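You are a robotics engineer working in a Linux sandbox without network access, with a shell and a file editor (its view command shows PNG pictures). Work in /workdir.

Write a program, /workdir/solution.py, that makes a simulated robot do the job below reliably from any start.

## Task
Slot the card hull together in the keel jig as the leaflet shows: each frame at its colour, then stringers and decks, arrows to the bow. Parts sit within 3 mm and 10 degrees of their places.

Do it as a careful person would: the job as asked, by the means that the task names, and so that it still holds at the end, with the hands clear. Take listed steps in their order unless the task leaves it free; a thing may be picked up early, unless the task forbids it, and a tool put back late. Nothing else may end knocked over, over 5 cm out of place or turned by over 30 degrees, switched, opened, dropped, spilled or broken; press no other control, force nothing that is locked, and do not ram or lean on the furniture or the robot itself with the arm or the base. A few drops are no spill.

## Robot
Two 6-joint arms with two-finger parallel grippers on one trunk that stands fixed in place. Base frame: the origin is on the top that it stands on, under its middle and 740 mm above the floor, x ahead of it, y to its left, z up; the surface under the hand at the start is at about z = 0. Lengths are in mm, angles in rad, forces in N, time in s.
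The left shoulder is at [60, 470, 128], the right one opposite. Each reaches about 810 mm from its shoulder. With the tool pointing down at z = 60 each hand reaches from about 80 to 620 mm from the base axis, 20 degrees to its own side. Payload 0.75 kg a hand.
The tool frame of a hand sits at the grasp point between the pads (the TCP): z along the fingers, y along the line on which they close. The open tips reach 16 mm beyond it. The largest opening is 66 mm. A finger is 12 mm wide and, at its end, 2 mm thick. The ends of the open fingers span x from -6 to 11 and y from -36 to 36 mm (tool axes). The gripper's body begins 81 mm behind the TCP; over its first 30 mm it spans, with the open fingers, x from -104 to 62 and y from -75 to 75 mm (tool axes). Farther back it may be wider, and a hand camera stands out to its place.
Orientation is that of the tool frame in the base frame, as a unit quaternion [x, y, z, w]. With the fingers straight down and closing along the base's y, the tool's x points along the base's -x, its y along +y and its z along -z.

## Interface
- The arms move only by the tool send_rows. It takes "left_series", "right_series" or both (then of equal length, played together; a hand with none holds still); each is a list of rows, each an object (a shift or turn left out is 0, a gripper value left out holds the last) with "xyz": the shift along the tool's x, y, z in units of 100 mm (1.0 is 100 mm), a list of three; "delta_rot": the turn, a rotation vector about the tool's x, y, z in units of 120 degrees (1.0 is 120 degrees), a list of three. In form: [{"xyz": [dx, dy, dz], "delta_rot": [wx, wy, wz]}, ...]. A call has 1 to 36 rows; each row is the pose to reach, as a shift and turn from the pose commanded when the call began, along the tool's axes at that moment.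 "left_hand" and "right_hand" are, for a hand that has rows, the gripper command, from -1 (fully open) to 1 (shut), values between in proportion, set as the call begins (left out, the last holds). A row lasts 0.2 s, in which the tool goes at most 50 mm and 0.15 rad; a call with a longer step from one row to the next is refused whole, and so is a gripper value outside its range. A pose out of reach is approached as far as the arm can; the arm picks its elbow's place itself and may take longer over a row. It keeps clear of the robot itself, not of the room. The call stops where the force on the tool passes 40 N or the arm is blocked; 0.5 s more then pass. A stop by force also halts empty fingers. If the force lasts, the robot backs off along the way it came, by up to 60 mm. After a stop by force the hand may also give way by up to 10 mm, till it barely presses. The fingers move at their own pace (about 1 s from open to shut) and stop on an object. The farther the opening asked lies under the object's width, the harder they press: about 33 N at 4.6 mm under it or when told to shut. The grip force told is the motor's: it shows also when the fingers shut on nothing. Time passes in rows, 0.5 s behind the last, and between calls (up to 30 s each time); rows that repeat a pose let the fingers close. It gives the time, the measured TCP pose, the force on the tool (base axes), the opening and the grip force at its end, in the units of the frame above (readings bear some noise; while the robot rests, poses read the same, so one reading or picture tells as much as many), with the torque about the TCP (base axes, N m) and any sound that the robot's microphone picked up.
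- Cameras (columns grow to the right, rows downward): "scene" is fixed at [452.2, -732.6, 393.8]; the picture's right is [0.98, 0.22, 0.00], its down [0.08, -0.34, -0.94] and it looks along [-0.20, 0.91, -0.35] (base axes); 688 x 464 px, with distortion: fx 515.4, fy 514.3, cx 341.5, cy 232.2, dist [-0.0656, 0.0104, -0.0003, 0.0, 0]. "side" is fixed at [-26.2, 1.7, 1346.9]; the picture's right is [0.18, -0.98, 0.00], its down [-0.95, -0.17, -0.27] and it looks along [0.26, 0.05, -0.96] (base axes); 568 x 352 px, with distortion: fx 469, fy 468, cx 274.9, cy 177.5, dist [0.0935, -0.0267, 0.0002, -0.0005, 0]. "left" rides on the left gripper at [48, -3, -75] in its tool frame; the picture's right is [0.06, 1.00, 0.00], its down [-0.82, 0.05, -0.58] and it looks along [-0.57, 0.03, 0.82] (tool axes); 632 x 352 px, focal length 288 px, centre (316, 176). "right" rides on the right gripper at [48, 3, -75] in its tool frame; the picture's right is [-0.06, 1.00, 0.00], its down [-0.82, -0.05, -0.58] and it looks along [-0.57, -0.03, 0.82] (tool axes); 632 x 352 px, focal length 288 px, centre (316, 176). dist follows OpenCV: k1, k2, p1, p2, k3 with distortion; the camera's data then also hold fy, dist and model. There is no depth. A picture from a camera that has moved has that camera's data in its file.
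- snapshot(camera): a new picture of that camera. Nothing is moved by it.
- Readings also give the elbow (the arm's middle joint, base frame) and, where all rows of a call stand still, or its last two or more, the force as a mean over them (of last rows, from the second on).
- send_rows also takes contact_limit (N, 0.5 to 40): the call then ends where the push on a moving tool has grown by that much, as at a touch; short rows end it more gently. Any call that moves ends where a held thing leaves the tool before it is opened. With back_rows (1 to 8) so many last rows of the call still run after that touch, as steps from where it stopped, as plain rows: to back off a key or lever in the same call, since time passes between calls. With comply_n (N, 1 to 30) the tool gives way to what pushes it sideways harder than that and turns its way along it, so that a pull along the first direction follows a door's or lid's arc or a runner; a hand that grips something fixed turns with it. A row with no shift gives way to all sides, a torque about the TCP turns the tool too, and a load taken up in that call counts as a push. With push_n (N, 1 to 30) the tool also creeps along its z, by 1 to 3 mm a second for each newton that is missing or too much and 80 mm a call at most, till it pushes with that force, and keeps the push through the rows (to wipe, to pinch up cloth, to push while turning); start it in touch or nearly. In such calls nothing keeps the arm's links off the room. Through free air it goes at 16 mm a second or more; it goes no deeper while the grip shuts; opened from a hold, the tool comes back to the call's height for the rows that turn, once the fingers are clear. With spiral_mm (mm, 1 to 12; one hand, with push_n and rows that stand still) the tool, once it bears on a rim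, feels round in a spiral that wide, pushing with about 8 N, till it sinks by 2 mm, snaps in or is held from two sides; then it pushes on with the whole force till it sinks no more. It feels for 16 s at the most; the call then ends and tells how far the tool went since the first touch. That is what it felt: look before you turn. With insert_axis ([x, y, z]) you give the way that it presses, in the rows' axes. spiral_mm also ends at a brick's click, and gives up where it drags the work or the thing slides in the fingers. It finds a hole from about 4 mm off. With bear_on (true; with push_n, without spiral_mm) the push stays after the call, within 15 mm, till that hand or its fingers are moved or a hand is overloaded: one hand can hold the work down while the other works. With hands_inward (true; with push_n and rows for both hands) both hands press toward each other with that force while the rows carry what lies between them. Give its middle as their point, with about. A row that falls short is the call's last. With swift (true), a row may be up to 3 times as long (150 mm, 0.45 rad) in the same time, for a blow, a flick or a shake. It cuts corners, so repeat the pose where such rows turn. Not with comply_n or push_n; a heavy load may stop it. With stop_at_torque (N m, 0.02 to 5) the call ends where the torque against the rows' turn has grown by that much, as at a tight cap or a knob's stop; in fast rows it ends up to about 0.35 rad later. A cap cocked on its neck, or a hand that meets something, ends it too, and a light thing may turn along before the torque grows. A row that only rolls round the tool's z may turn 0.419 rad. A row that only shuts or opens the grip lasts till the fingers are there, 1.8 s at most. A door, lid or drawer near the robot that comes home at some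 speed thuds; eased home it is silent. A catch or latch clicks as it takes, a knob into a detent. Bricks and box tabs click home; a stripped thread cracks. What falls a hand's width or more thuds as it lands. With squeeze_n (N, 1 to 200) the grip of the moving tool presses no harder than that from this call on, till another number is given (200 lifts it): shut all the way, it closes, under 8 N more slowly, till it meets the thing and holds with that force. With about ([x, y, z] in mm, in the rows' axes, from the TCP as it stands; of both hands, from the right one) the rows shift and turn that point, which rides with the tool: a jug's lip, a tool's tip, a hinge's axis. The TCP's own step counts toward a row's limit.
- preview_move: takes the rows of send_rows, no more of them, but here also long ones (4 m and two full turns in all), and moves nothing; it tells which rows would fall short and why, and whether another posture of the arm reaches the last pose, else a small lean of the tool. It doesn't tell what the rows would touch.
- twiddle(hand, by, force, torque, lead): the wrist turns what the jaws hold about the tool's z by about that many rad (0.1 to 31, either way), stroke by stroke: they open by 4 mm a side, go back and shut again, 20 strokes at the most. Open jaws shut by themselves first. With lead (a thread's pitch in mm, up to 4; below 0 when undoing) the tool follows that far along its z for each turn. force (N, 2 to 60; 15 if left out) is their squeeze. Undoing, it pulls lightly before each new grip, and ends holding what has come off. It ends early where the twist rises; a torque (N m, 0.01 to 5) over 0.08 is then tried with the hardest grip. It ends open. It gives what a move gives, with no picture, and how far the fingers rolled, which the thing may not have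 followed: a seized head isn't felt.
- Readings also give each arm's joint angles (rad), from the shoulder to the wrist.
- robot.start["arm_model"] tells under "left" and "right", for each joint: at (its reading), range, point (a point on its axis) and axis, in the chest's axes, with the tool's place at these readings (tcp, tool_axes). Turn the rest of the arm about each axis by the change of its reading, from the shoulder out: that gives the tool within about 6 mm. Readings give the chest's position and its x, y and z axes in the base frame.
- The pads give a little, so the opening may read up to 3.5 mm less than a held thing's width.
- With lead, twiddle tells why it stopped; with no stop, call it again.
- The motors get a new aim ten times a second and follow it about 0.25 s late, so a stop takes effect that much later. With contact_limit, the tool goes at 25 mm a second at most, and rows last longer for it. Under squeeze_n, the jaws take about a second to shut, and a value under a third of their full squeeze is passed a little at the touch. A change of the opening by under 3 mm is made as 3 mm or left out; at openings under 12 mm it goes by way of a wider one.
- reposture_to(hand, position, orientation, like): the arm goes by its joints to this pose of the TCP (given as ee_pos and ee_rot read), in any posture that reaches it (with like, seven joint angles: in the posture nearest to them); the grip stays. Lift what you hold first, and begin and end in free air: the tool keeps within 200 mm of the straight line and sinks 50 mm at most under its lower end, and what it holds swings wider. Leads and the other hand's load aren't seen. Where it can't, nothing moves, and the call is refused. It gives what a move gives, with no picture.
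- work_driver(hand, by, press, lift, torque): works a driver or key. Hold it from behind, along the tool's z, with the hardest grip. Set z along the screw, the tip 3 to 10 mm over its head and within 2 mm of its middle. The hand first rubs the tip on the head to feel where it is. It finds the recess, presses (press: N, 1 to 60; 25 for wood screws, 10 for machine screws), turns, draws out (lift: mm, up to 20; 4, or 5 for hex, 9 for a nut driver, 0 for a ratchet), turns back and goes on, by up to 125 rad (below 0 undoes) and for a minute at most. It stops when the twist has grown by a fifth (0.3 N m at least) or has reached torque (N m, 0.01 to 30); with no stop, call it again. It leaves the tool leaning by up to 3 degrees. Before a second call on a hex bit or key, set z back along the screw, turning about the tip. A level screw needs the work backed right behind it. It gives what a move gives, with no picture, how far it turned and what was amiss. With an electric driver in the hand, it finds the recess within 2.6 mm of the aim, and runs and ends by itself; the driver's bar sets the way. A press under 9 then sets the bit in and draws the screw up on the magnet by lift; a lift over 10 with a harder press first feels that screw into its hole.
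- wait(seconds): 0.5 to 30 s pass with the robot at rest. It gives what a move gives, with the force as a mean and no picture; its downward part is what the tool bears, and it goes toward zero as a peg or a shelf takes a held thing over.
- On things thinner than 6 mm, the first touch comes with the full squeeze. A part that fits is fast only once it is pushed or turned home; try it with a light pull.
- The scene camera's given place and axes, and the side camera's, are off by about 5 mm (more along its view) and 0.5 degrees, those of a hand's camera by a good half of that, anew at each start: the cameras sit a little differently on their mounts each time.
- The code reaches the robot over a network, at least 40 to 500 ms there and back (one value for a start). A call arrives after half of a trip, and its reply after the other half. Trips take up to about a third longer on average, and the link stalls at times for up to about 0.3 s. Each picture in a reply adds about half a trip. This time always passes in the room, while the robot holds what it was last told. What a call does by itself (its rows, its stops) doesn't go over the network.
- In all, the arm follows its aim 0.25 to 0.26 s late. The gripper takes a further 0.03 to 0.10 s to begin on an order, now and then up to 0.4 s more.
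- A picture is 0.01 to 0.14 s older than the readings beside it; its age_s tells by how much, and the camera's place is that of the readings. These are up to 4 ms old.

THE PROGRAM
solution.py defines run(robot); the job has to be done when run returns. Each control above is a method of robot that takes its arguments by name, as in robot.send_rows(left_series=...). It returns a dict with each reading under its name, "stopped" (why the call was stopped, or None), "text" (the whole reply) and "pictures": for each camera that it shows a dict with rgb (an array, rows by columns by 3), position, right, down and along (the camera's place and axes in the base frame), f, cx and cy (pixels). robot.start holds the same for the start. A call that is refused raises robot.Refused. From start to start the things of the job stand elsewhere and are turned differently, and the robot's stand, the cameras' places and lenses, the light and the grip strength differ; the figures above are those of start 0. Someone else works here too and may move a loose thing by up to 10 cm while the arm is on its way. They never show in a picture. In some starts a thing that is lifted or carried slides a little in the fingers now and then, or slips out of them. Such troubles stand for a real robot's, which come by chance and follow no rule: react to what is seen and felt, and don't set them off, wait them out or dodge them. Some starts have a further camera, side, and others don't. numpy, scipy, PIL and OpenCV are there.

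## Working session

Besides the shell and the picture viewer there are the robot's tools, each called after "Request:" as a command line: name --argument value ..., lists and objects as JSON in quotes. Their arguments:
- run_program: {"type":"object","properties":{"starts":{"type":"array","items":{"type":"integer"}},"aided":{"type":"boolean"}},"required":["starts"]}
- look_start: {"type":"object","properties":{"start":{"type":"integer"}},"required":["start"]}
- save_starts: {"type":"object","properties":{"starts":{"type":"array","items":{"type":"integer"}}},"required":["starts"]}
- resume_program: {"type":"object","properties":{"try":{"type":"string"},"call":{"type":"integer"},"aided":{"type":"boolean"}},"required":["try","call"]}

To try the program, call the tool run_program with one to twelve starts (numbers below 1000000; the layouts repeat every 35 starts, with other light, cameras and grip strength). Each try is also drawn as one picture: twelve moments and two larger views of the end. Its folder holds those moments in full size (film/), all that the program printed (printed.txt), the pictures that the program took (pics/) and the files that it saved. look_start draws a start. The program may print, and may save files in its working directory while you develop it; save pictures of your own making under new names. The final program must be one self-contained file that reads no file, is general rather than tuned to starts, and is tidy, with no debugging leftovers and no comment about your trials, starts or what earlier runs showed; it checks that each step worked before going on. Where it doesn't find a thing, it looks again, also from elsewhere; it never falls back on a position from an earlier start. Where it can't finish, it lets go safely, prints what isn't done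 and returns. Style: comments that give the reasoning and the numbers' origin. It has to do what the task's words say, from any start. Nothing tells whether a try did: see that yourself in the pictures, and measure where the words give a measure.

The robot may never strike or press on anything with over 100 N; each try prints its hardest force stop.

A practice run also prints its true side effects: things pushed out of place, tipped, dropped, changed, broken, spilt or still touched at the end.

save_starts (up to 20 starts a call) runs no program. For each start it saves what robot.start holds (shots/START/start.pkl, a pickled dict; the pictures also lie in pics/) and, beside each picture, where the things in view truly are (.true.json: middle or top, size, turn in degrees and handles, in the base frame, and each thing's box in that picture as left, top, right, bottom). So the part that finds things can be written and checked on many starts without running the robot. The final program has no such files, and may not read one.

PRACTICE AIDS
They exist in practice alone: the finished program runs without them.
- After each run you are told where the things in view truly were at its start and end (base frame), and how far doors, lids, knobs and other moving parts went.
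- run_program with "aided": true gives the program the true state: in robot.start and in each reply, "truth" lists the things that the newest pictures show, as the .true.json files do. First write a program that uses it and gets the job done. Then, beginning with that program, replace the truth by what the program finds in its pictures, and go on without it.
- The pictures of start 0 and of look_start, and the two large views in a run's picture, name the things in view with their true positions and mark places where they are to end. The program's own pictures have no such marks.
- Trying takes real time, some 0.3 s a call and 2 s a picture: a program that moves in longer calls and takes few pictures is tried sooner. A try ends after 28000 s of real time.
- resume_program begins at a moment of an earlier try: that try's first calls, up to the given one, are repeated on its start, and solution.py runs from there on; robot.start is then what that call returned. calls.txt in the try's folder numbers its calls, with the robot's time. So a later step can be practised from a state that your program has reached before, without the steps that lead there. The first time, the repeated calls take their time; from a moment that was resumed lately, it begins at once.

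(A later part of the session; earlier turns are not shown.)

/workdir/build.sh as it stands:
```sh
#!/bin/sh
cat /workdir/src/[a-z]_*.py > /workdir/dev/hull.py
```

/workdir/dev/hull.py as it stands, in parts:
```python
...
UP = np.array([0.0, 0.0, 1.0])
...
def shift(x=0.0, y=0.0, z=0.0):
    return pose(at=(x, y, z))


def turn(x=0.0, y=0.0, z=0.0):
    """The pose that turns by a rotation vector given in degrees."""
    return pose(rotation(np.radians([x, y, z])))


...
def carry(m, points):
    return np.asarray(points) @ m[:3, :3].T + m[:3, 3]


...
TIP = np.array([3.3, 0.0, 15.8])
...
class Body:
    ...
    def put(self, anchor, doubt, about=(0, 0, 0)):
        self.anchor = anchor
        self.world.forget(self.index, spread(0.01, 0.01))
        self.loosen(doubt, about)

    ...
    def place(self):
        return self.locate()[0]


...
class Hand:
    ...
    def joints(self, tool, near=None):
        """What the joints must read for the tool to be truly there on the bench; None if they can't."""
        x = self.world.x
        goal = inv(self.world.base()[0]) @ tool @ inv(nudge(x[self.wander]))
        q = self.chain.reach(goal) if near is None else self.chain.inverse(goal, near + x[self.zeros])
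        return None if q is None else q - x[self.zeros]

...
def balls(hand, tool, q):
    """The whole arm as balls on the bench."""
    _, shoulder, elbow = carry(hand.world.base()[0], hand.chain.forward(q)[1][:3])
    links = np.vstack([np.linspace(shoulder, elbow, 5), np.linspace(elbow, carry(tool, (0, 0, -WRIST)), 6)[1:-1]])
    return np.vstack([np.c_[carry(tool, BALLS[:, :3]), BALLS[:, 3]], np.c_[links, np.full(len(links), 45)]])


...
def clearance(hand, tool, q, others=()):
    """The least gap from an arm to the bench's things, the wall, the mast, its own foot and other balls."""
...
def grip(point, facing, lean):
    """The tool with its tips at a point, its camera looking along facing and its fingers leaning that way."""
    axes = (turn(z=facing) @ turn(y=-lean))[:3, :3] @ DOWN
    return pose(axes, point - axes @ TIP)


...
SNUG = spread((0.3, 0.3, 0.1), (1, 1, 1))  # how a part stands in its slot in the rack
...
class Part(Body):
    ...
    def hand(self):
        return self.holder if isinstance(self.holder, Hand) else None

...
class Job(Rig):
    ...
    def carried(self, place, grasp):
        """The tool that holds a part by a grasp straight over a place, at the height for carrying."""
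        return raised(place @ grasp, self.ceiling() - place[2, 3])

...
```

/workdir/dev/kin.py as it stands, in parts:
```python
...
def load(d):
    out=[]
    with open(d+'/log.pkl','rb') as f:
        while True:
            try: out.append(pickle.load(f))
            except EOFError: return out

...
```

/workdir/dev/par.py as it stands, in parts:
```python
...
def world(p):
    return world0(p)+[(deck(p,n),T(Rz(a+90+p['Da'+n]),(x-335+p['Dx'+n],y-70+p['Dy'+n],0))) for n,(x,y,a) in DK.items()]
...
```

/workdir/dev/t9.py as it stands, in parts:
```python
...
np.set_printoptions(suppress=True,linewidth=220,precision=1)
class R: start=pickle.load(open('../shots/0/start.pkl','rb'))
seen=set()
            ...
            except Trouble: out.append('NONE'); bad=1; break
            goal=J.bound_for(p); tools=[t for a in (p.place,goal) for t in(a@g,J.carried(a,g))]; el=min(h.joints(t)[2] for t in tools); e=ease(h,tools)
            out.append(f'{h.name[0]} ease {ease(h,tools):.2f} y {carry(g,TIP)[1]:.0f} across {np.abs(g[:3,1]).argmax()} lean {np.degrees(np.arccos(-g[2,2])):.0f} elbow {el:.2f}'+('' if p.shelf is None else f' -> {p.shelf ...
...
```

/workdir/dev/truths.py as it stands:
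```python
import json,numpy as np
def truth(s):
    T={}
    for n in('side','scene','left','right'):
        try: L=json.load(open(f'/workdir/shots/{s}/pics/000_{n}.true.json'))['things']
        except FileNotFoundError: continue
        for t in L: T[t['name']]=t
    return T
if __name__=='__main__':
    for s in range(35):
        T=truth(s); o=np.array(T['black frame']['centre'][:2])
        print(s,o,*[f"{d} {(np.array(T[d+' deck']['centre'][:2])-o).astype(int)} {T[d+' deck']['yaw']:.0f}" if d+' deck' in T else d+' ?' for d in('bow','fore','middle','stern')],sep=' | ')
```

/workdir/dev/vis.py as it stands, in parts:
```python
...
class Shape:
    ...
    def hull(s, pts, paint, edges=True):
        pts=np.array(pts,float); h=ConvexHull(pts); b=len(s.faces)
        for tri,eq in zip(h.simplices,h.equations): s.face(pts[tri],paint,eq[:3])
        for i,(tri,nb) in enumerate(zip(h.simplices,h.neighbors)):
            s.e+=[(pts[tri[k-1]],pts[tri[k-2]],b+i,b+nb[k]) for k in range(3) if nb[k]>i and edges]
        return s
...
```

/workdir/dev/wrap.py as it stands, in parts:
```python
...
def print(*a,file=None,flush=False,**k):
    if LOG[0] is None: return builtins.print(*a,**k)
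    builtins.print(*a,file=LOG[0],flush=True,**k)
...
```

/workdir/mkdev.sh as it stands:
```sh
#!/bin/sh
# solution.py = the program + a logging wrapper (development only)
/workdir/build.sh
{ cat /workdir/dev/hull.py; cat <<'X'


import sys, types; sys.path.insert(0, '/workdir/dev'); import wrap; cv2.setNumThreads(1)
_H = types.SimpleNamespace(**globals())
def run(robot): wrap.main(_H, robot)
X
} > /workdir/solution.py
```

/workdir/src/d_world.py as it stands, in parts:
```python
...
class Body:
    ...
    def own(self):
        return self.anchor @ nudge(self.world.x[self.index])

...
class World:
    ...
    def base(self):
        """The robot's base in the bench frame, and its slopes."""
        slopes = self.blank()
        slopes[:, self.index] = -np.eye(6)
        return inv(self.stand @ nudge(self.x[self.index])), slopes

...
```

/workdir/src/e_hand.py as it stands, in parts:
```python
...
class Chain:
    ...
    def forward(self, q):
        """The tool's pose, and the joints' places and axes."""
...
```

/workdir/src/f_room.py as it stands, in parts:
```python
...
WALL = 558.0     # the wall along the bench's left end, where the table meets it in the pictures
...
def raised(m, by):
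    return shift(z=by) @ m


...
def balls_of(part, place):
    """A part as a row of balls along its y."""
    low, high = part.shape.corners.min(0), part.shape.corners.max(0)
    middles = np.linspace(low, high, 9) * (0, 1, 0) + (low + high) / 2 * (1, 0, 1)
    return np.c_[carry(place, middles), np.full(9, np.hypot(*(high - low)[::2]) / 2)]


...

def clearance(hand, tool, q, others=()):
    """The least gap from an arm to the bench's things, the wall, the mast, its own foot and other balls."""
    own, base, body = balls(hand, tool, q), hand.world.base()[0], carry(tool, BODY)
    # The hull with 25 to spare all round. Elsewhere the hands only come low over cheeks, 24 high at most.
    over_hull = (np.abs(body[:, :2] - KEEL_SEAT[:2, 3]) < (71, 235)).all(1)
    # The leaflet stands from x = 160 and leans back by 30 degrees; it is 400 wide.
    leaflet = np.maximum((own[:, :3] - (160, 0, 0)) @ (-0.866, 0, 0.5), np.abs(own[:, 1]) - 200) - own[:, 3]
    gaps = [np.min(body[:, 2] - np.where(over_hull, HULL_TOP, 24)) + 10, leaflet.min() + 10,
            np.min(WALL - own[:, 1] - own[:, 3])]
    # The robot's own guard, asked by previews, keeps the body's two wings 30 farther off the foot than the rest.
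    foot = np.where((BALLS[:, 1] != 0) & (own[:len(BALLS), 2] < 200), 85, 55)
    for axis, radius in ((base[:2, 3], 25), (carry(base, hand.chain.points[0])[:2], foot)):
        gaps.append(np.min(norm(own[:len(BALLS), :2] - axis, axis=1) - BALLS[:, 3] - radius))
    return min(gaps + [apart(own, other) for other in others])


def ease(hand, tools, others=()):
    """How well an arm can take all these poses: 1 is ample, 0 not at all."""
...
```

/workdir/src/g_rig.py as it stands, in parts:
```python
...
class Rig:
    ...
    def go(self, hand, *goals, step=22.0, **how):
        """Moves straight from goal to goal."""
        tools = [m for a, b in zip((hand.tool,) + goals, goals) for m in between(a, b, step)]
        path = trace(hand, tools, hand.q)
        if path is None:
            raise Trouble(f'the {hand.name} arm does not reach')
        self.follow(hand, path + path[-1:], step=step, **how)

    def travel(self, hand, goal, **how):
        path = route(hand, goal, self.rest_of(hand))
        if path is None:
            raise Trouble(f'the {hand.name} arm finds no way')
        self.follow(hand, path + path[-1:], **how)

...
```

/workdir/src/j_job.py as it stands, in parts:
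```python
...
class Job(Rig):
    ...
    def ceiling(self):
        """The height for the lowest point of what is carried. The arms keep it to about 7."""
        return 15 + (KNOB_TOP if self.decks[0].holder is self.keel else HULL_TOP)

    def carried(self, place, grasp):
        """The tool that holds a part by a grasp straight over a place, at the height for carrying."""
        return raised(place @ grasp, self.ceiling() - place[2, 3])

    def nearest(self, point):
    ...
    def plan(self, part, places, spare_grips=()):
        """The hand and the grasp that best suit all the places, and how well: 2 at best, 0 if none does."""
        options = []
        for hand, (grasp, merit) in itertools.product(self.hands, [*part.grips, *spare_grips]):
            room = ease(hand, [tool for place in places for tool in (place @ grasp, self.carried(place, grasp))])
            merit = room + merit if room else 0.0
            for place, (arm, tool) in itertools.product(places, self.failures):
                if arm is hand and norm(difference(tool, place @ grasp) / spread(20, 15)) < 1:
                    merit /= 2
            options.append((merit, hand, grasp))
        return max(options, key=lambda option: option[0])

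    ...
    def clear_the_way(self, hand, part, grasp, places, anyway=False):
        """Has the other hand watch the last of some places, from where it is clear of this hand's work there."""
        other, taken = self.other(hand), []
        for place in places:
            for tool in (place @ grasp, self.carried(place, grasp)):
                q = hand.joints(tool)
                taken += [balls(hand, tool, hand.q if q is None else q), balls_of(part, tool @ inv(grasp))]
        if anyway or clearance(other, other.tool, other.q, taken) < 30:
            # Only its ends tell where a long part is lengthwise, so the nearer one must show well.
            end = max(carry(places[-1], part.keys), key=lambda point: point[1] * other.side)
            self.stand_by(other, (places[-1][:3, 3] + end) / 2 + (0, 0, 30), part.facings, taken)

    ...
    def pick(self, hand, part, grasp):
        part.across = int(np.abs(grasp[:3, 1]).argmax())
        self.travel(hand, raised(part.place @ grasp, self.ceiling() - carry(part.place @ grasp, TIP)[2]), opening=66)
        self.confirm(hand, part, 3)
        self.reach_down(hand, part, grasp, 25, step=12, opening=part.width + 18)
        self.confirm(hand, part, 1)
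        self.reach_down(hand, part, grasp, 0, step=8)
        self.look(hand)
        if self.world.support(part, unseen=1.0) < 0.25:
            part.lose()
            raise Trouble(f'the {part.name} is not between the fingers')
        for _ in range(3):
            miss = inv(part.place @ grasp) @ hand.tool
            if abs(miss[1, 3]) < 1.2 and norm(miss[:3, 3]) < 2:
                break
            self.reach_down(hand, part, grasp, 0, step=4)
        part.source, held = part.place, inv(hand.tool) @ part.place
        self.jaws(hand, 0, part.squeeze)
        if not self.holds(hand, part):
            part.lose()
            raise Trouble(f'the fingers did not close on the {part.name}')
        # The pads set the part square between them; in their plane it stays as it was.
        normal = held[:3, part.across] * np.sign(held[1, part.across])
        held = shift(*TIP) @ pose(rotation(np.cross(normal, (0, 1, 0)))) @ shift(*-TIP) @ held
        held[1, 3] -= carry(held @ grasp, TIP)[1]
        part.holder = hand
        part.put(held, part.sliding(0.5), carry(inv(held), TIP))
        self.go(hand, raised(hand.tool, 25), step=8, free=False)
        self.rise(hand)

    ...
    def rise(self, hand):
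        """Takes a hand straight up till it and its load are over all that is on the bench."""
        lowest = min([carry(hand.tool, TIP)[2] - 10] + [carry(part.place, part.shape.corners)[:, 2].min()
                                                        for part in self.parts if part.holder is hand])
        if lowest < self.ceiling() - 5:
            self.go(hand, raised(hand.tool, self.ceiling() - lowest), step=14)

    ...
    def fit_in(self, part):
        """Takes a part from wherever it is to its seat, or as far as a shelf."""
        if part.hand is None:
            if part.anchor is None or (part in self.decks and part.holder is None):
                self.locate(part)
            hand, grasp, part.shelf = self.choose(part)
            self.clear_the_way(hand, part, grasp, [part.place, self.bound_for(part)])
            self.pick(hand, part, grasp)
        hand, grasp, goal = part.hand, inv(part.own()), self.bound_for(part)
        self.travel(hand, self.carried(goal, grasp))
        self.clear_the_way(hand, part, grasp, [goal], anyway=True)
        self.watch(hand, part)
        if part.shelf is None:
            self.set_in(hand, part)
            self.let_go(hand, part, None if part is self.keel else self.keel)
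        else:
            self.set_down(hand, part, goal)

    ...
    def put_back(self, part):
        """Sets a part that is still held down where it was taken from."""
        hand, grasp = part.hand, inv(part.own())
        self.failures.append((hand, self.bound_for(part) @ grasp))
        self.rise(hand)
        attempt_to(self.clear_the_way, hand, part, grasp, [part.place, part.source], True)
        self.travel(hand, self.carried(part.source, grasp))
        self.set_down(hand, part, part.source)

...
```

```bash
cd /workdir/dev && python3 truths.py | cut -d'|' -f1,2,6 | column -c 200; cat > t10.py <<'E'
from hull import *; import pickle,time,sys; from truths import truth
np.set_printoptions(suppress=True,linewidth=220,precision=2)
class R: start=pickle.load(open('../shots/0/start.pkl','rb'))
import hull
for s in map(int,sys.argv[1:]):
    T=truth(s); bx,by=T['black frame']['centre'][:2]
    J=Job(R); w=J.world; w.stand=shift(bx,by)
    d=J.decks[3]; t=T[d.name]; d.put(shift(t['centre'][0]-bx,t['centre'][1]-by)@turn(z=t['yaw']+90),SNUG); print('start',s,'bench',bx,by,t['centre'],t['yaw'])
    h=J.hands[0]; G=[(f,l,grip(np.array((0,10,8.5)),f,l)) for f in (90,-90,0,180) for l in range(-40,41,10)]
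    for f,l,g in G:
        tools=[d.place@g,J.carried(d.place,g)]; qs=[h.joints(t) for t in tools]
        if any(q is None for q in qs): continue
        room=min(h.chain.room(q) for q in qs)
        wall=min(np.min(558-balls(h,t,q)[:,1]-balls(h,t,q)[:,3]) for t,q in zip(tools,qs))
        hull.WALL=1000; cl=min(clearance(h,t,q) for t,q in zip(tools,qs)); hull.WALL=558
        if room>0 and cl>0: print('  ',f,l,f'room {room:.2f} wall {wall:.0f} rest {cl:.0f}',qs[0],balls(h,tools[0],qs[0])[11,:3].round())
E
python3 t10.py 9 18 29 32
```

```text
start 9 bench 335.0 20.0 [119.0, 285.0, 10.0] -108.0
   90 -10 room 0.38 wall -49 rest 16 [ 1.07 -0.4   2.73  0.2   0.7   2.18] [-305.  503.  428.]
   90 0 room 0.47 wall -28 rest 34 [ 1.22 -0.3   2.64  0.    0.8   2.47] [-287.  480.  432.]
   90 10 room 0.40 wall 3 rest 30 [ 1.33 -0.19  2.55 -0.11  0.93  2.66] [-275.  447.  434.]
   90 20 room 0.28 wall 40 rest 15 [ 1.4  -0.06  2.45 -0.18  1.07  2.77] [-269.  410.  431.]
   -90 -10 room 0.58 wall 9 rest 21 [ 1.34 -0.17  2.53 -0.11  0.93 -0.47] [-273.  441.  434.]
   -90 0 room 0.48 wall -23 rest 40 [ 1.24 -0.28  2.62 -0.    0.8  -0.65] [-284.  475.  433.]
   -90 10 room 0.39 wall -46 rest 22 [ 1.1  -0.38  2.72  0.19  0.69 -0.93] [-301.  500.  429.]
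   -90 20 room 0.31 wall -53 rest 5 [ 0.91 -0.44  2.8   0.49  0.64 -1.35] [-321.  509.  425.]
   0 -10 room 0.56 wall 8 rest 21 [ 1.08 -0.19  2.55  0.15  0.91  0.66] [-274.  447.  434.]
   0 0 room 0.48 wall -23 rest 30 [ 1.21 -0.29  2.63  0.    0.8   0.9 ] [-285.  475.  433.]
   0 10 room 0.41 wall -50 rest 16 [ 1.39 -0.35  2.69 -0.23  0.73  1.24] [-284.  497.  430.]
   0 20 room 0.36 wall -64 rest 4 [ 1.6  -0.37  2.75 -0.51  0.73  1.67] [-274.  503.  429.]
   180 -20 room 0.35 wall -65 rest 0 [ 1.64 -0.37  2.76 -0.52  0.73 -1.43] [-272.  502.  429.]
   180 -10 room 0.40 wall -54 rest 12 [ 1.43 -0.36  2.71 -0.24  0.73 -1.86] [-283.  499.  430.]
   180 0 room 0.47 wall -29 rest 26 [ 1.24 -0.3   2.64 -0.    0.8  -2.21] [-286.  480.  432.]
   180 10 room 0.54 wall 3 rest 30 [ 1.1  -0.21  2.56  0.16  0.91 -2.46] [-277.  452.  434.]
   180 20 room 0.43 wall 35 rest 15 [ 0.99 -0.09  2.49  0.25  1.04 -2.63] [-258.  423.  432.]
start 18 bench 335.0 20.0 [165.0, 328.0, 10.0] -5.0
   90 0 room 0.42 wall -33 rest 11 [ 0.99 -0.36  2.69 -0.    0.81 -2.24] [-303.  492.  430.]
   90 10 room 0.49 wall -0 rest 26 [ 0.84 -0.26  2.61  0.15  0.92 -2.49] [-288.  464.  433.]
   90 20 room 0.40 wall 30 rest 15 [ 0.73 -0.13  2.53  0.24  1.04 -2.66] [-261.  437.  433.]
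   -90 -30 room 0.67 wall 61 rest 17 [0.63 0.02 2.44 0.29 1.16 0.36] [-222.  411.  427.]
   -90 -10 room 0.51 wall 6 rest 21 [ 0.82 -0.24  2.6   0.15  0.92  0.63] [-284.  459.  434.]
   -90 0 room 0.43 wall -27 rest 16 [ 0.96 -0.34  2.67  0.    0.81  0.87] [-301.  487.  431.]
   -90 10 room 0.36 wall -60 rest 1 [ 1.15 -0.42  2.74 -0.22  0.75  1.22] [-303.  512.  426.]
   0 0 room 0.42 wall -32 rest 17 [ 0.96 -0.36  2.69  0.    0.81  2.45] [-304.  492.  430.]
   0 10 room 0.41 wall -8 rest 30 [ 1.09 -0.24  2.6  -0.12  0.93  2.64] [-282.  462.  434.]
   0 20 room 0.29 wall 25 rest 15 [ 1.17 -0.11  2.51 -0.18  1.06  2.77] [-265.  426.  433.]
   180 -10 room 0.52 wall -2 rest 21 [ 1.1  -0.22  2.58 -0.11  0.93 -0.48] [-279.  456.  434.]
   180 0 room 0.43 wall -28 rest 23 [ 0.99 -0.34  2.67 -0.    0.81 -0.67] [-300.  487.  431.]
   180 10 room 0.35 wall -41 rest 5 [ 0.83 -0.44  2.76  0.2   0.72 -0.97] [-326.  505.  424.]
start 29 bench 385.0 20.0 [144.0, 310.0, 10.0] 4.0
   90 -10 room 0.41 wall -50 rest 3 [ 1.37 -0.35  2.7  -0.25  0.79 -1.53] [-335.  496.  430.]
   90 0 room 0.44 wall -34 rest 10 [ 1.16 -0.33  2.66 -0.    0.81 -1.92] [-342.  488.  431.]
   90 10 room 0.49 wall -9 rest 20 [ 0.97 -0.26  2.62  0.19  0.88 -2.23] [-337.  467.  433.]
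   90 20 room 0.54 wall 20 rest 15 [ 0.82 -0.16  2.56  0.32  0.99 -2.46] [-318.  442.  434.]
   -90 -10 room 0.50 wall -3 rest 21 [ 0.94 -0.25  2.61  0.19  0.88  0.88] [-335.  462.  433.]
   -90 0 room 0.45 wall -30 rest 13 [ 1.12 -0.32  2.66  0.    0.81  1.19] [-342.  484.  431.]
   -90 10 room 0.41 wall -48 rest 5 [ 1.33 -0.35  2.69 -0.24  0.79  1.57] [-337.  496.  430.]
   0 0 room 0.28 wall -35 rest 12 [ 1.13 -0.34  2.67  0.    0.81  2.77] [-344.  489.  431.]
   0 10 room 0.18 wall 0 rest 30 [ 1.2  -0.2   2.56 -0.06  0.95  2.88] [-326.  452.  434.]
   0 20 room 0.11 wall 39 rest 15 [ 1.24 -0.07  2.46 -0.1   1.09  2.94] [-313.  413.  431.]
   180 -10 room 0.56 wall 7 rest 21 [ 1.2  -0.18  2.54 -0.06  0.95 -0.26] [-324.  445.  434.]
   180 0 room 0.46 wall -29 rest 41 [ 1.14 -0.32  2.65 -0.    0.81 -0.36] [-340.  483.  432.]
   180 10 room 0.35 wall -59 rest 23 [ 1.05 -0.44  2.76  0.12  0.67 -0.54] [-363.  515.  425.]
   180 20 room 0.24 wall -76 rest 4 [ 0.91 -0.56  2.87  0.36  0.57 -0.87] [-391.  535.  414.]
start 32 bench 335.0 20.0 [91.0, 325.0, 10.0] -176.0
   90 -30 room 0.49 wall 24 rest 12 [ 0.73 -0.12  2.61  0.42  1.07  0.52] [-258.  434.  433.]
   90 -20 room 0.44 wall -7 rest 1 [ 0.87 -0.25  2.67  0.34  0.97  0.71] [-287.  463.  433.]
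   0 -10 room 0.48 wall -23 rest 21 [ 1.34 -0.27  2.63 -0.03  0.95 -0.14] [-280.  470.  433.]
   0 0 room 0.37 wall -65 rest 20 [ 1.3  -0.42  2.73 -0.    0.83 -0.21] [-294.  516.  426.]
   0 10 room 0.27 wall -102 rest 3 [ 1.23 -0.58  2.84  0.07  0.72 -0.32] [-314.  559.  411.]
   180 10 room 0.06 wall -31 rest 0 [ 1.33 -0.29  2.64 -0.04  0.96  2.99] [-282.  479.  432.]
   180 20 room 0.02 wall 13 rest 15 [ 1.36 -0.14  2.54 -0.05  1.09  3.03] [-272.  433.  433.]bash: column: command not found
```

```bash
cd /workdir && python3 - <<'E'
def sub(f,a,b,n=1):
    s=open(f).read(); assert s.count(a)==n,(f,a,s.count(a)); open(f,'w').write(s.replace(a,b))
f='src/f_room.py'
sub(f,'''def clearance(hand, tool, q, others=()):''','''def off_wall(balls):
    return np.min(WALL - balls[:, 1] - balls[:, 3])


def aloft(hand, tool, by):
    """The tool raised. Where that would swing the elbow back to the wall, it goes away from the foot too."""
    out = (tool[:3, 3] - carry(hand.world.base()[0], hand.chain.points[0])) * (1, 1, 0)
    for slant in (0, 0.4, 0.8, 1.2):
        high = shift(*by * (UP + slant * out / norm(out))) @ tool
        # Farther out than 350 the upper arm leans forward.
        if norm(out) > 350 or (q := hand.joints(high)) is None or off_wall(balls(hand, high, q)) > 45:
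            break
    return high


def clearance(hand, tool, q, others=()):''')
sub(f,"leaflet.min() + 10,\n            np.min(WALL - own[:, 1] - own[:, 3])]","leaflet.min() + 10, off_wall(own)]")
f='src/j_job.py'
sub(f,'''    def carried(self, place, grasp):
        """The tool that holds a part by a grasp straight over a place, at the height for carrying."""
        return raised(place @ grasp, self.ceiling() - place[2, 3])
''','''    def carried(self, hand, place, grasp):
        """The tool that holds a part by a grasp over a place, at the height for carrying."""
        return aloft(hand, place @ grasp, self.ceiling() - place[2, 3])

    def stations(self, hand, places, grasp):
        """The poses of the tool in its work at some places: down there, just clear, and carrying."""
        for place in places:
            yield from (place @ grasp, raised(place @ grasp, 25))
            yield self.carried(hand, place, grasp)
''')
sub(f,"ease(hand, [tool for place in places for tool in (place @ grasp, self.carried(place, grasp))])","ease(hand, self.stations(hand, places, grasp))")
sub(f,'''        for place in places:
            for tool in (place @ grasp, self.carried(place, grasp)):
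                q = hand.joints(tool)
                taken += [balls(hand, tool, hand.q if q is None else q), balls_of(part, tool @ inv(grasp))]
''','''        for tool in self.stations(hand, places, grasp):
            q = hand.joints(tool)
            taken += [balls(hand, tool, hand.q if q is None else q), balls_of(part, tool @ inv(grasp))]
''')
sub(f,"self.travel(hand, raised(part.place @ grasp, self.ceiling() - carry(part.place @ grasp, TIP)[2]), opening=66)","self.travel(hand, aloft(hand, part.place @ grasp, self.ceiling() - carry(part.place @ grasp, TIP)[2]), opening=66)")
sub(f,'''        """Takes a hand straight up till''','''        """Takes a hand up till''')
sub(f,"self.go(hand, raised(hand.tool, self.ceiling() - lowest), step=14)","self.go(hand, aloft(hand, hand.tool, self.ceiling() - lowest), step=14)")
sub(f,"self.travel(hand, self.carried(goal, grasp))","self.travel(hand, self.carried(hand, goal, grasp))")
sub(f,"self.travel(hand, self.carried(part.source, grasp))","self.travel(hand, self.carried(hand, part.source, grasp))")
sub('dev/t9.py',"tools=[t for a in (p.place,goal) for t in(a@g,J.carried(a,g))]","tools=list(J.stations(h,(p.place,goal),g))")
E
./build.sh; cd dev; python3 truths.py | cut -d'|' -f1,2,6 | paste - - ; (python3 t9.py 9 18 29 32 6 10 > /tmp/a.txt &) ; python3 t9.py 20 21 17 33 2 5 7 > /tmp/b.txt; sleep 2; cat /tmp/a.txt /tmp/b.txt | grep "start\|stern"
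```

```text
0 | [385.  70.] | stern [-275  218] 93	1 | [385.  70.] | stern [-239  200] -74
2 | [385.  20.] | stern [-198  253] -9	3 | [335.  20.] | stern [-167  297] 33
4 | [385.  20.] | stern [-180  263] 50	5 | [335.  70.] | stern [-186  257] 8
6 | [335.  20.] | stern [-142  339] 145	7 | [385.  70.] | stern [-167  348] -43
8 | [385.  20.] | stern [-262  219] 126	9 | [335.  20.] | stern [-216  265] -108
10 | [335.  20.] | stern [-249  280] -25	11 | [385. 120.] | stern [-177  269] 137
12 | [335. 120.] | stern [-310  112] 151	13 | [335.  70.] | stern [-220   59] 46
14 | [335.  20.] | stern [-225  274] 114	15 | [385.  70.] | stern [-246  185] -167
16 | [335.  20.] | stern [-246  220] 52	17 | [335.  20.] | stern [-243  247] -127
18 | [335.  20.] | stern [-170  308] -5	19 | [385.  20.] | stern [-137  299] -138
20 | [335.  20.] | stern [-234  261] 165	21 | [385.  20.] | stern [-275  271] -91
22 | [385.  70.] | stern [-178  416] 149	23 | [385.  70.] | stern [-228  191] -85
24 | [335.  20.] | stern [-286  287] 69	25 | [385.  20.] | stern [-134  302] 64
26 | [335. 120.] | stern [-314   96] 110	27 | [385.  20.] | stern [-214  309] 64
28 | [335. 120.] | stern [-269  179] -89	29 | [385.  20.] | stern [-241  290] 4
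30 | [335.  70.] | stern [-256  198] 103	31 | [385.  70.] | stern [-130  324] 92
32 | [335.  20.] | stern [-244  305] -176	33 | [335.  20.] | stern [-226  207] -76
34 | [385.  70.] | stern [-261  106] 1	
start 9 bench 335.0 20.0
   stern deck     l ease 0.60 y 10 across 0 lean 10 elbow 1.02 -> -20 | r ease 1.00 y 10 across 0 lean 0 elbow 0.94 1.9s
start 18 bench 335.0 20.0
   stern deck     l ease 0.53 y 10 across 0 lean 10 elbow 1.02 -> -20 | r ease 1.00 y 10 across 0 lean 0 elbow 0.94 2.4s
start 29 bench 385.0 20.0
   stern deck     l ease 0.39 y 10 across 0 lean 10 elbow 1.09 -> 20 | r ease 0.73 y 10 across 0 lean 20 elbow 0.93 5.0s
start 32 bench 335.0 20.0
   stern deck     l ease 0.30 y 10 across 1 lean 10 elbow 0.94 -> -20 | r ease 1.00 y 10 across 0 lean 0 elbow 0.94 2.1s
start 6 bench 335.0 20.0
   stern deck     l ease 0.60 y 10 across 0 lean 0 elbow 0.94 -> -20 | r ease 0.96 y 10 across 0 lean 10 elbow 1.02 2.5s
start 10 bench 335.0 20.0
   stern deck     l ease 0.64 y 10 across 0 lean 20 elbow 1.26 -> -20 | r ease 1.00 y 10 across 0 lean 0 elbow 0.94 2.4s
start 20 bench 335.0 20.0
   stern deck     l ease 0.53 y 10 across 0 lean 0 elbow 0.94 -> -20 | r ease 0.96 y 10 across 0 lean 10 elbow 1.02 2.1s
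start 21 bench 385.0 20.0
   stern deck     l ease 0.65 y 10 across 0 lean 10 elbow 0.83 -> -20 | r ease 0.96 y 10 across 0 lean 10 elbow 0.93 2.1s
start 17 bench 335.0 20.0
   stern deck     l ease 0.85 y 10 across 0 lean 10 elbow 1.02 -> -20 | r ease 1.00 y 10 across 0 lean 0 elbow 0.94 2.8s
start 33 bench 335.0 20.0
   stern deck     l ease 0.78 y 10 across 0 lean 0 elbow 0.89 -> -20 | r ease 0.96 y 10 across 0 lean 10 elbow 1.02 2.7s
start 2 bench 385.0 20.0
   stern deck     l ease 0.76 y 10 across 0 lean 10 elbow 0.93 -> -20 | r ease 0.65 y 10 across 0 lean 10 elbow 0.83 6.1s
start 5 bench 335.0 70.0
   stern deck     l ease 0.63 y 10 across 1 lean 0 elbow 0.93 -> -70 | l ease 0.96 y 10 across 0 lean 10 elbow 0.94 2.1s
start 7 bench 385.0 70.0
   stern deck     l ease 0.36 y 10 across 0 lean 0 elbow 0.93 -> -30 | l ease 0.75 y 10 across 0 lean 20 elbow 1.10 5.3s
```

```bash
cd /workdir && ./mkdev.sh && python3 -c "import ast;ast.parse(open('solution.py').read())" && python3 -m pyflakes dev/hull.py 2>&1 | head; rm -rf runs/00[3-9]_* runs/01[0-2]_*
```

```text
python3.13: No module named pyflakes
```

Request:
run_program --starts '[67,64,9,35]'

```text
start 67: the program ran to its end; ended at 963 s after 624 calls; force stops 0; side effects: none; picture: runs/014_start67/film.png
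truly, at the start (base frame, mm): keel middle [473.0, 25.0, 36.0], turned -90.0 degrees; red frame middle [335.0, -20.0, 31.0], turned -90.0 degrees; orange frame middle [335.0, 140.0, 31.0], turned -90.0 degrees; yellow frame middle [335.0, -100.0, 31.0], turned -90.0 degrees; green frame middle [335.0, 60.0, 31.0], turned -90.0 degrees; teal frame middle [335.0, 180.0, 31.0], turned -90.0 degrees; blue frame middle [335.0, -140.0, 31.0], turned -90.0 degrees; purple frame middle [335.0, 100.0, 31.0], turned -90.0 degrees; pink frame middle [335.0, -60.0, 31.0], turned -90.0 degrees; black frame middle [335.0, 20.0, 31.0], turned -90.0 degrees; stringer middle [409.0, 20.0, 14.0], turned -90.0 degrees; stringer middle [441.0, 20.0, 14.0], turned -90.0 degrees; bow deck middle [354.0, -196.0, 10.0], turned -1.0 degrees; fore deck middle [435.0, 345.0, 10.0], turned -170.0 degrees; middle deck middle [24.0, -270.0, 10.0], turned -37.0 degrees; stern deck middle [91.0, 324.0, 10.0], turned -176.0 degrees
truly, at the end (base frame, mm): keel middle [217.0, 25.0, 44.0], turned -90.0 degrees; red frame middle [217.0, 170.0, 41.0], turned -90.0 degrees; orange frame middle [217.0, 128.0, 41.0], turned -90.0 degrees; yellow frame middle [217.0, 86.0, 41.0], turned -90.0 degrees; green frame middle [217.0, 44.0, 41.0], turned -89.0 degrees; teal frame middle [217.0, 2.0, 41.0], turned -90.0 degrees; blue frame middle [217.0, -40.0, 41.0], turned -90.0 degrees; purple frame middle [217.0, -82.0, 41.0], turned -90.0 degrees; pink frame middle [217.0, -124.0, 41.0], turned -90.0 degrees; black frame middle [217.0, -166.0, 41.0], turned -90.0 degrees; stringer middle [239.0, -19.0, 58.0], turned -90.0 degrees; stringer middle [195.0, -19.0, 58.0], turned -90.0 degrees; bow deck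 middle [217.0, 180.0, 76.0], turned -90.0 degrees; fore deck middle [217.0, 64.0, 76.0], turned -90.0 degrees; middle deck middle [217.0, -41.0, 76.0], turned -90.0 degrees; stern deck middle [217.0, -134.0, 76.0], turned -90.0 degrees
A step failed: the bow deck is not where it was.
The hull is built.
real 1357 cpu 74 sim 962.9

start 64: the program ran to its end; ended at 1014 s after 639 calls; force stops 0; side effects: none; picture: runs/014_start64/film.png
truly, at the start (base frame, mm): keel middle [523.0, 25.0, 36.0], turned -90.0 degrees; red frame middle [385.0, -20.0, 31.0], turned -90.0 degrees; orange frame middle [385.0, 140.0, 31.0], turned -90.0 degrees; yellow frame middle [385.0, -100.0, 31.0], turned -90.0 degrees; green frame middle [385.0, 60.0, 31.0], turned -90.0 degrees; teal frame middle [385.0, 180.0, 31.0], turned -90.0 degrees; blue frame middle [385.0, -140.0, 31.0], turned -90.0 degrees; purple frame middle [385.0, 100.0, 31.0], turned -90.0 degrees; pink frame middle [385.0, -60.0, 31.0], turned -90.0 degrees; black frame middle [385.0, 20.0, 31.0], turned -90.0 degrees; stringer middle [459.0, 20.0, 14.0], turned -90.0 degrees; stringer middle [491.0, 20.0, 14.0], turned -90.0 degrees; bow deck middle [368.0, -294.0, 10.0], turned 12.0 degrees; fore deck middle [354.0, 350.0, 10.0], turned 113.0 degrees; middle deck middle [206.0, -307.0, 10.0], turned 140.0 degrees; stern deck middle [144.0, 310.0, 10.0], turned 4.0 degrees
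truly, at the end (base frame, mm): keel middle [267.0, 26.0, 44.0], turned -90.0 degrees; red frame middle [267.0, 171.0, 41.0], turned -90.0 degrees; orange frame middle [267.0, 129.0, 41.0], turned -90.0 degrees; yellow frame middle [267.0, 86.0, 41.0], turned -90.0 degrees; green frame middle [267.0, 44.0, 41.0], turned -90.0 degrees; teal frame middle [267.0, 2.0, 41.0], turned -89.0 degrees; blue frame middle [267.0, -40.0, 41.0], turned -89.0 degrees; purple frame middle [267.0, -82.0, 41.0], turned -90.0 degrees; pink frame middle [267.0, -124.0, 41.0], turned -90.0 degrees; black frame middle [267.0, -166.0, 41.0], turned -90.0 degrees; stringer middle [289.0, -18.0, 58.0], turned -90.0 degrees; stringer middle [245.0, -19.0, 58.0], turned -90.0 degrees; bow deck middle [267.0, 181.0, 76.0], turned -90.0 degrees; fore deck middle [268.0, 66.0, 76.0], turned -90.0 degrees; middle deck middle [267.0, -40.0, 76.0], turned -90.0 degrees; stern deck middle [267.0, -133.0, 76.0], turned -90.0 degrees
The hull is built.
real 1462 cpu 77 sim 1014.1

start 9: the program ran to its end; ended at 1188 s after 690 calls; force stops 0; side effects: none; picture: runs/014_start9/film.png
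truly, at the start (base frame, mm): keel middle [473.0, 25.0, 36.0], turned -90.0 degrees; red frame middle [335.0, -20.0, 31.0], turned -90.0 degrees; orange frame middle [335.0, 140.0, 31.0], turned -90.0 degrees; yellow frame middle [335.0, -100.0, 31.0], turned -90.0 degrees; green frame middle [335.0, 60.0, 31.0], turned -90.0 degrees; teal frame middle [335.0, 180.0, 31.0], turned -90.0 degrees; blue frame middle [335.0, -140.0, 31.0], turned -90.0 degrees; purple frame middle [335.0, 100.0, 31.0], turned -90.0 degrees; pink frame middle [335.0, -60.0, 31.0], turned -90.0 degrees; black frame middle [335.0, 20.0, 31.0], turned -90.0 degrees; stringer middle [409.0, 20.0, 14.0], turned -90.0 degrees; stringer middle [441.0, 20.0, 14.0], turned -90.0 degrees; bow deck middle [373.0, -280.0, 10.0], turned 114.0 degrees; fore deck middle [283.0, 355.0, 10.0], turned 72.0 degrees; middle deck middle [138.0, -257.0, 10.0], turned 74.0 degrees; stern deck middle [119.0, 285.0, 10.0], turned -108.0 degrees
truly, at the end (base frame, mm): keel middle [217.0, 26.0, 44.0], turned -90.0 degrees; red frame middle [217.0, 171.0, 41.0], turned -91.0 degrees; orange frame middle [217.0, 129.0, 41.0], turned -90.0 degrees; yellow frame middle [217.0, 87.0, 41.0], turned -90.0 degrees; green frame middle [217.0, 45.0, 41.0], turned -90.0 degrees; teal frame middle [217.0, 2.0, 41.0], turned -90.0 degrees; blue frame middle [217.0, -40.0, 41.0], turned -90.0 degrees; purple frame middle [217.0, -82.0, 41.0], turned -90.0 degrees; pink frame middle [217.0, -124.0, 41.0], turned -90.0 degrees; black frame middle [217.0, -166.0, 41.0], turned -90.0 degrees; stringer middle [239.0, -19.0, 58.0], turned -90.0 degrees; stringer middle [195.0, -19.0, 58.0], turned -90.0 degrees; bow deck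 middle [217.0, 182.0, 76.0], turned -90.0 degrees; fore deck middle [217.0, 65.0, 76.0], turned -89.0 degrees; middle deck middle [217.0, -40.0, 76.0], turned -90.0 degrees; stern deck middle [217.0, -133.0, 76.0], turned -90.0 degrees
The hull is built.
real 1685 cpu 91 sim 1188.0

start 35: the program ran to its end; ended at 830 s after 591 calls; force stops 0; side effects: none; picture: runs/014_start35/film.png
truly, at the start (base frame, mm): keel middle [523.0, 75.0, 36.0], turned -90.0 degrees; red frame middle [385.0, 30.0, 31.0], turned -90.0 degrees; orange frame middle [385.0, 190.0, 31.0], turned -90.0 degrees; yellow frame middle [385.0, -50.0, 31.0], turned -90.0 degrees; green frame middle [385.0, 110.0, 31.0], turned -90.0 degrees; teal frame middle [385.0, 230.0, 31.0], turned -90.0 degrees; blue frame middle [385.0, -90.0, 31.0], turned -90.0 degrees; purple frame middle [385.0, 150.0, 31.0], turned -90.0 degrees; pink frame middle [385.0, -10.0, 31.0], turned -90.0 degrees; black frame middle [385.0, 70.0, 31.0], turned -90.0 degrees; stringer middle [459.0, 70.0, 14.0], turned -90.0 degrees; stringer middle [491.0, 63.0, 14.0], turned -90.0 degrees; bow deck middle [378.0, -201.0, 10.0], turned -116.0 degrees; fore deck middle [395.0, 367.0, 10.0], turned 103.0 degrees; middle deck middle [161.0, -228.0, 10.0], turned 58.0 degrees; stern deck middle [110.0, 288.0, 10.0], turned 93.0 degrees
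truly, at the end (base frame, mm): keel middle [267.0, 75.0, 44.0], turned -90.0 degrees; red frame middle [267.0, 221.0, 41.0], turned -90.0 degrees; orange frame middle [267.0, 179.0, 41.0], turned -90.0 degrees; yellow frame middle [267.0, 137.0, 41.0], turned -90.0 degrees; green frame middle [267.0, 94.0, 41.0], turned -90.0 degrees; teal frame middle [267.0, 52.0, 41.0], turned -90.0 degrees; blue frame middle [267.0, 10.0, 41.0], turned -89.0 degrees; purple frame middle [267.0, -32.0, 41.0], turned -90.0 degrees; pink frame middle [267.0, -74.0, 41.0], turned -90.0 degrees; black frame middle [267.0, -116.0, 41.0], turned -90.0 degrees; stringer middle [289.0, 33.0, 58.0], turned -90.0 degrees; stringer middle [245.0, 31.0, 58.0], turned -90.0 degrees; bow deck middle [267.0, 231.0, 76.0], turned -90.0 degrees; fore deck middle [267.0, 116.0, 76.0], turned -90.0 degrees; middle deck middle [267.0, 10.0, 76.0], turned -90.0 degrees; stern deck middle [267.0, -84.0, 76.0], turned -90.0 degrees
The hull is built.
real 1166 cpu 63 sim 830.1
```

```bash
cd /workdir && for s in 67 64 9 35; do echo == $s; grep -n "TROUBLE\|FAILED\|!!\|FEEL\|TURNED" runs/014_start$s/log.txt | cut -c1-150; grep "END.*stringer" runs/014_start$s/log.txt; done; awk '/FIT_IN.*far stringer/,/FIT_IN.*bow deck/' runs/014_start35/log.txt | cut -c1-230 | grep -v "^  *[0-9.]* c[0-9]* [lr]" | head -60
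```

```text
== 67
24:FEEL_IN [c20] left keel  
131:FEEL_IN [c124] left yellow frame  
425:      SEEK FAILED stern deck
482:      SEEK FAILED bow deck
483:TROUBLE the bow deck is not where it was
END far stringer [241.  -22.8  57.8] off [ 0.1  0.5 -0.1  0.2  0.5 -0.1]
END near stringer [197.  -23.2  57.7] off [-0.2 -0.2 -0.3  0.3  2.4  0.1]
== 64
23:FEEL_IN [c20] left keel  
271:FEEL_IN [c264] right purple frame  
300:FEEL_IN [c292] right pink frame  
433:      SEEK FAILED stern deck
563:FEEL_IN [c477] left bow deck  
END far stringer [287.9 -18.6  56.5] off [ 0.3  0.9 -0.3  0.2 -0.3 -0.3]
END near stringer [243.5 -19.5  56.9] off [-0.8 -0.3 -0.2  0.5  4.4  0.2]
== 9
546:      SEEK FAILED stern deck
556:      SEEK FAILED middle deck
723:FEEL_IN [c590] left fore deck  
END far stringer [234.6 -17.4  59.2] off [ 0.2 -0.7 -0.1  0.1 -0.7 -0.1]
END near stringer [190.2 -17.   59.1] off [-0.8 -0.5  0.1  0.3  4.2  0.2]
== 35
416:      SEEK FAILED stern deck
645:FEEL_IN [c545] right middle deck  
END far stringer [290.2  32.9  58. ] off [ 0.   1.3 -0.3 -0.1  0.   0.2]
END near stringer [246.   31.8  58. ] off [-0.2  0.1 -0.1  0.3  0.4  0.2]
FIT_IN [c324] far stringer
PICK [c324] left far stringer  grasp [ 0. 42.  8.] z [0.0, 0.0, -1.0]
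      see 131l 0.71/724 0.1s (0.2 0.2) | far 0.84/79 by [ 0.2 -0.6  0.   0.   0.   0. ] at [74.3 -0.7  5.8] 0.0
      see 132l 0.73/473 0.1s (0.5 0.1) | far 0.83/117 by [-0.1 -0.1  0.   0.   0.2 -0. ] at [74.2 -0.7  5.8] -0.0
      see 133l 0.71/461 0.1s (0.3 0.0)
      see 134r 135l 0.68/445 0.75/427 0.2s (0.8 0.0) (0.3 0.2) | hull [ 0.   0.7 -0.1 -0.1] | far 0.68/117 0.75/103 by [-0.  -0.2  0.3  0.2  0.3  0.1] off [-1.8  1.2 38.6  0.2  0.4 -0. ]
SET_IN [c338] left far stringer
      see 136r 137l 0.68/482 0.73/436 0.2s (0.7 0.0) (0.2 0.0) | hull [ 0.   0.7 -0.2 -0.2] | far 0.75/114 0.74/97 by [-0.   0.   0.3  0.5  0.1  0. ] off [-0.4  1.5 19.4  0.7  0.1 -0. ]
      see 138r 139l 0.67/545 0.73/405 0.3s (0.3 0.0) (0.1 0.0) | hull [-0.1  0.7 -0.2  0.1] | far 0.76/76 0.72/108 by [-0.2  0.  -0.7 -0.3  0.  -0.2] off [-0.3  0.8 -0.5 -0.3 -0.3 -0.2]
LET_GO [c346] left far stringer keel
      see 140r 141l 0.67/538 0.74/436 0.2s (0.1 0.0) (0.3 0.0) | hull [-0.1  0.6 -0.2  1.9] | far 0.77/75 0.79/97 by [ 0.6 -0.3 -0.   0.3 -0.3  0.1] off [ 0.3  0.5 -0.6  0.  -0.6 -0.1]
FIT_IN [c351] near stringer
PICK [c351] left near stringer  grasp [ 0. 42.  8.] z [0.0, -0.17, -0.98]
      see 142l 0.76/582 0.1s (1.0 0.2) | near 0.83/92 by [ 0.1 -3.5  0.1 -0.4 -0.   0.2] at [106.3  -3.8   5.9] 0.3
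      see 143l 0.73/412 0.1s (0.2 0.0) | near 0.80/124 by [-0.1 -0.   0.1  0.   0.  -0. ] at [106.2  -3.8   6. ] 0.3
      see 144l 0.74/296 0.1s (0.3 0.1)
      see 145r 146l 0.64/422 0.76/461 0.2s (0.2 0.1) (1.2 0.1) | hull [-0.2  0.5 -0.2  1.9] | near 0.69/119 0.72/121 by [ 0.  -3.7  0.2  0.2 -0.1  0.1] off [-0.6 -3.1 39.2 -0.1 -0.3  0. ]
SET_IN [c364] left near stringer
      see 147r 148l 0.63/515 0.75/419 0.2s (0.6 0.0) (0.5 0.1) | hull [-0.3  0.5 -0.2  2.1] | near 0.65/109 0.75/123 by [ 0.  -0.2  0.2  0.1  0.   0.1] off [-0.8 -0.4 20.  -0.1 -0.2  0.1]
      see 149r 150l 0.64/501 0.75/301 0.3s (0.4 0.0) (0.1 0.0) | hull [-0.2  0.5 -0.2  0.6] | near 0.73/95 0.75/126 by [ 0.   0.2  0.4  0.1 -0.1  0. ] off [-0.  -0.2 -0.  -0.2  1.2  0.3]
LET_GO [c371] left near stringer keel
      see 151r 152l 0.64/508 0.76/477 0.2s (0.1 0.0) (0.2 0.0) | hull [-0.1  0.5 -0.2  0.1] | near 0.73/93 0.82/110 by [-0.3  0.  -0.1  0.3 -0.2 -0.1] off [-0.3 -0.2 -0.1  0.1  1.   0.2]
REVIEW [c376] 
      see 153l 154r 0.74/522 0.64/536 0.2s (0.7 0.1) (0.2 0.1)
      see 153l 154r 0.74/517 0.64/536 0.2s (0.0 0.0) (0.0 0.0) | far 0.84/54 0.81/67 by [-0.   0.3  0.3 -0.1 -1.1 -0.1] off [ 0.2  0.8 -0.4 -0.1 -1.8  0.1]
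      see 153l 154r 0.74/521 0.64/537 0.2s (0.0 0.0) (0.0 0.0) | near 0.81/55 0.77/82 by [-0.  -0.1  0.1 -0.2  0.3 -0.2] off [-0.3 -0.2 -0.  -0.2  1.5 -0. ]
FIT_IN [c380] bow deck
```

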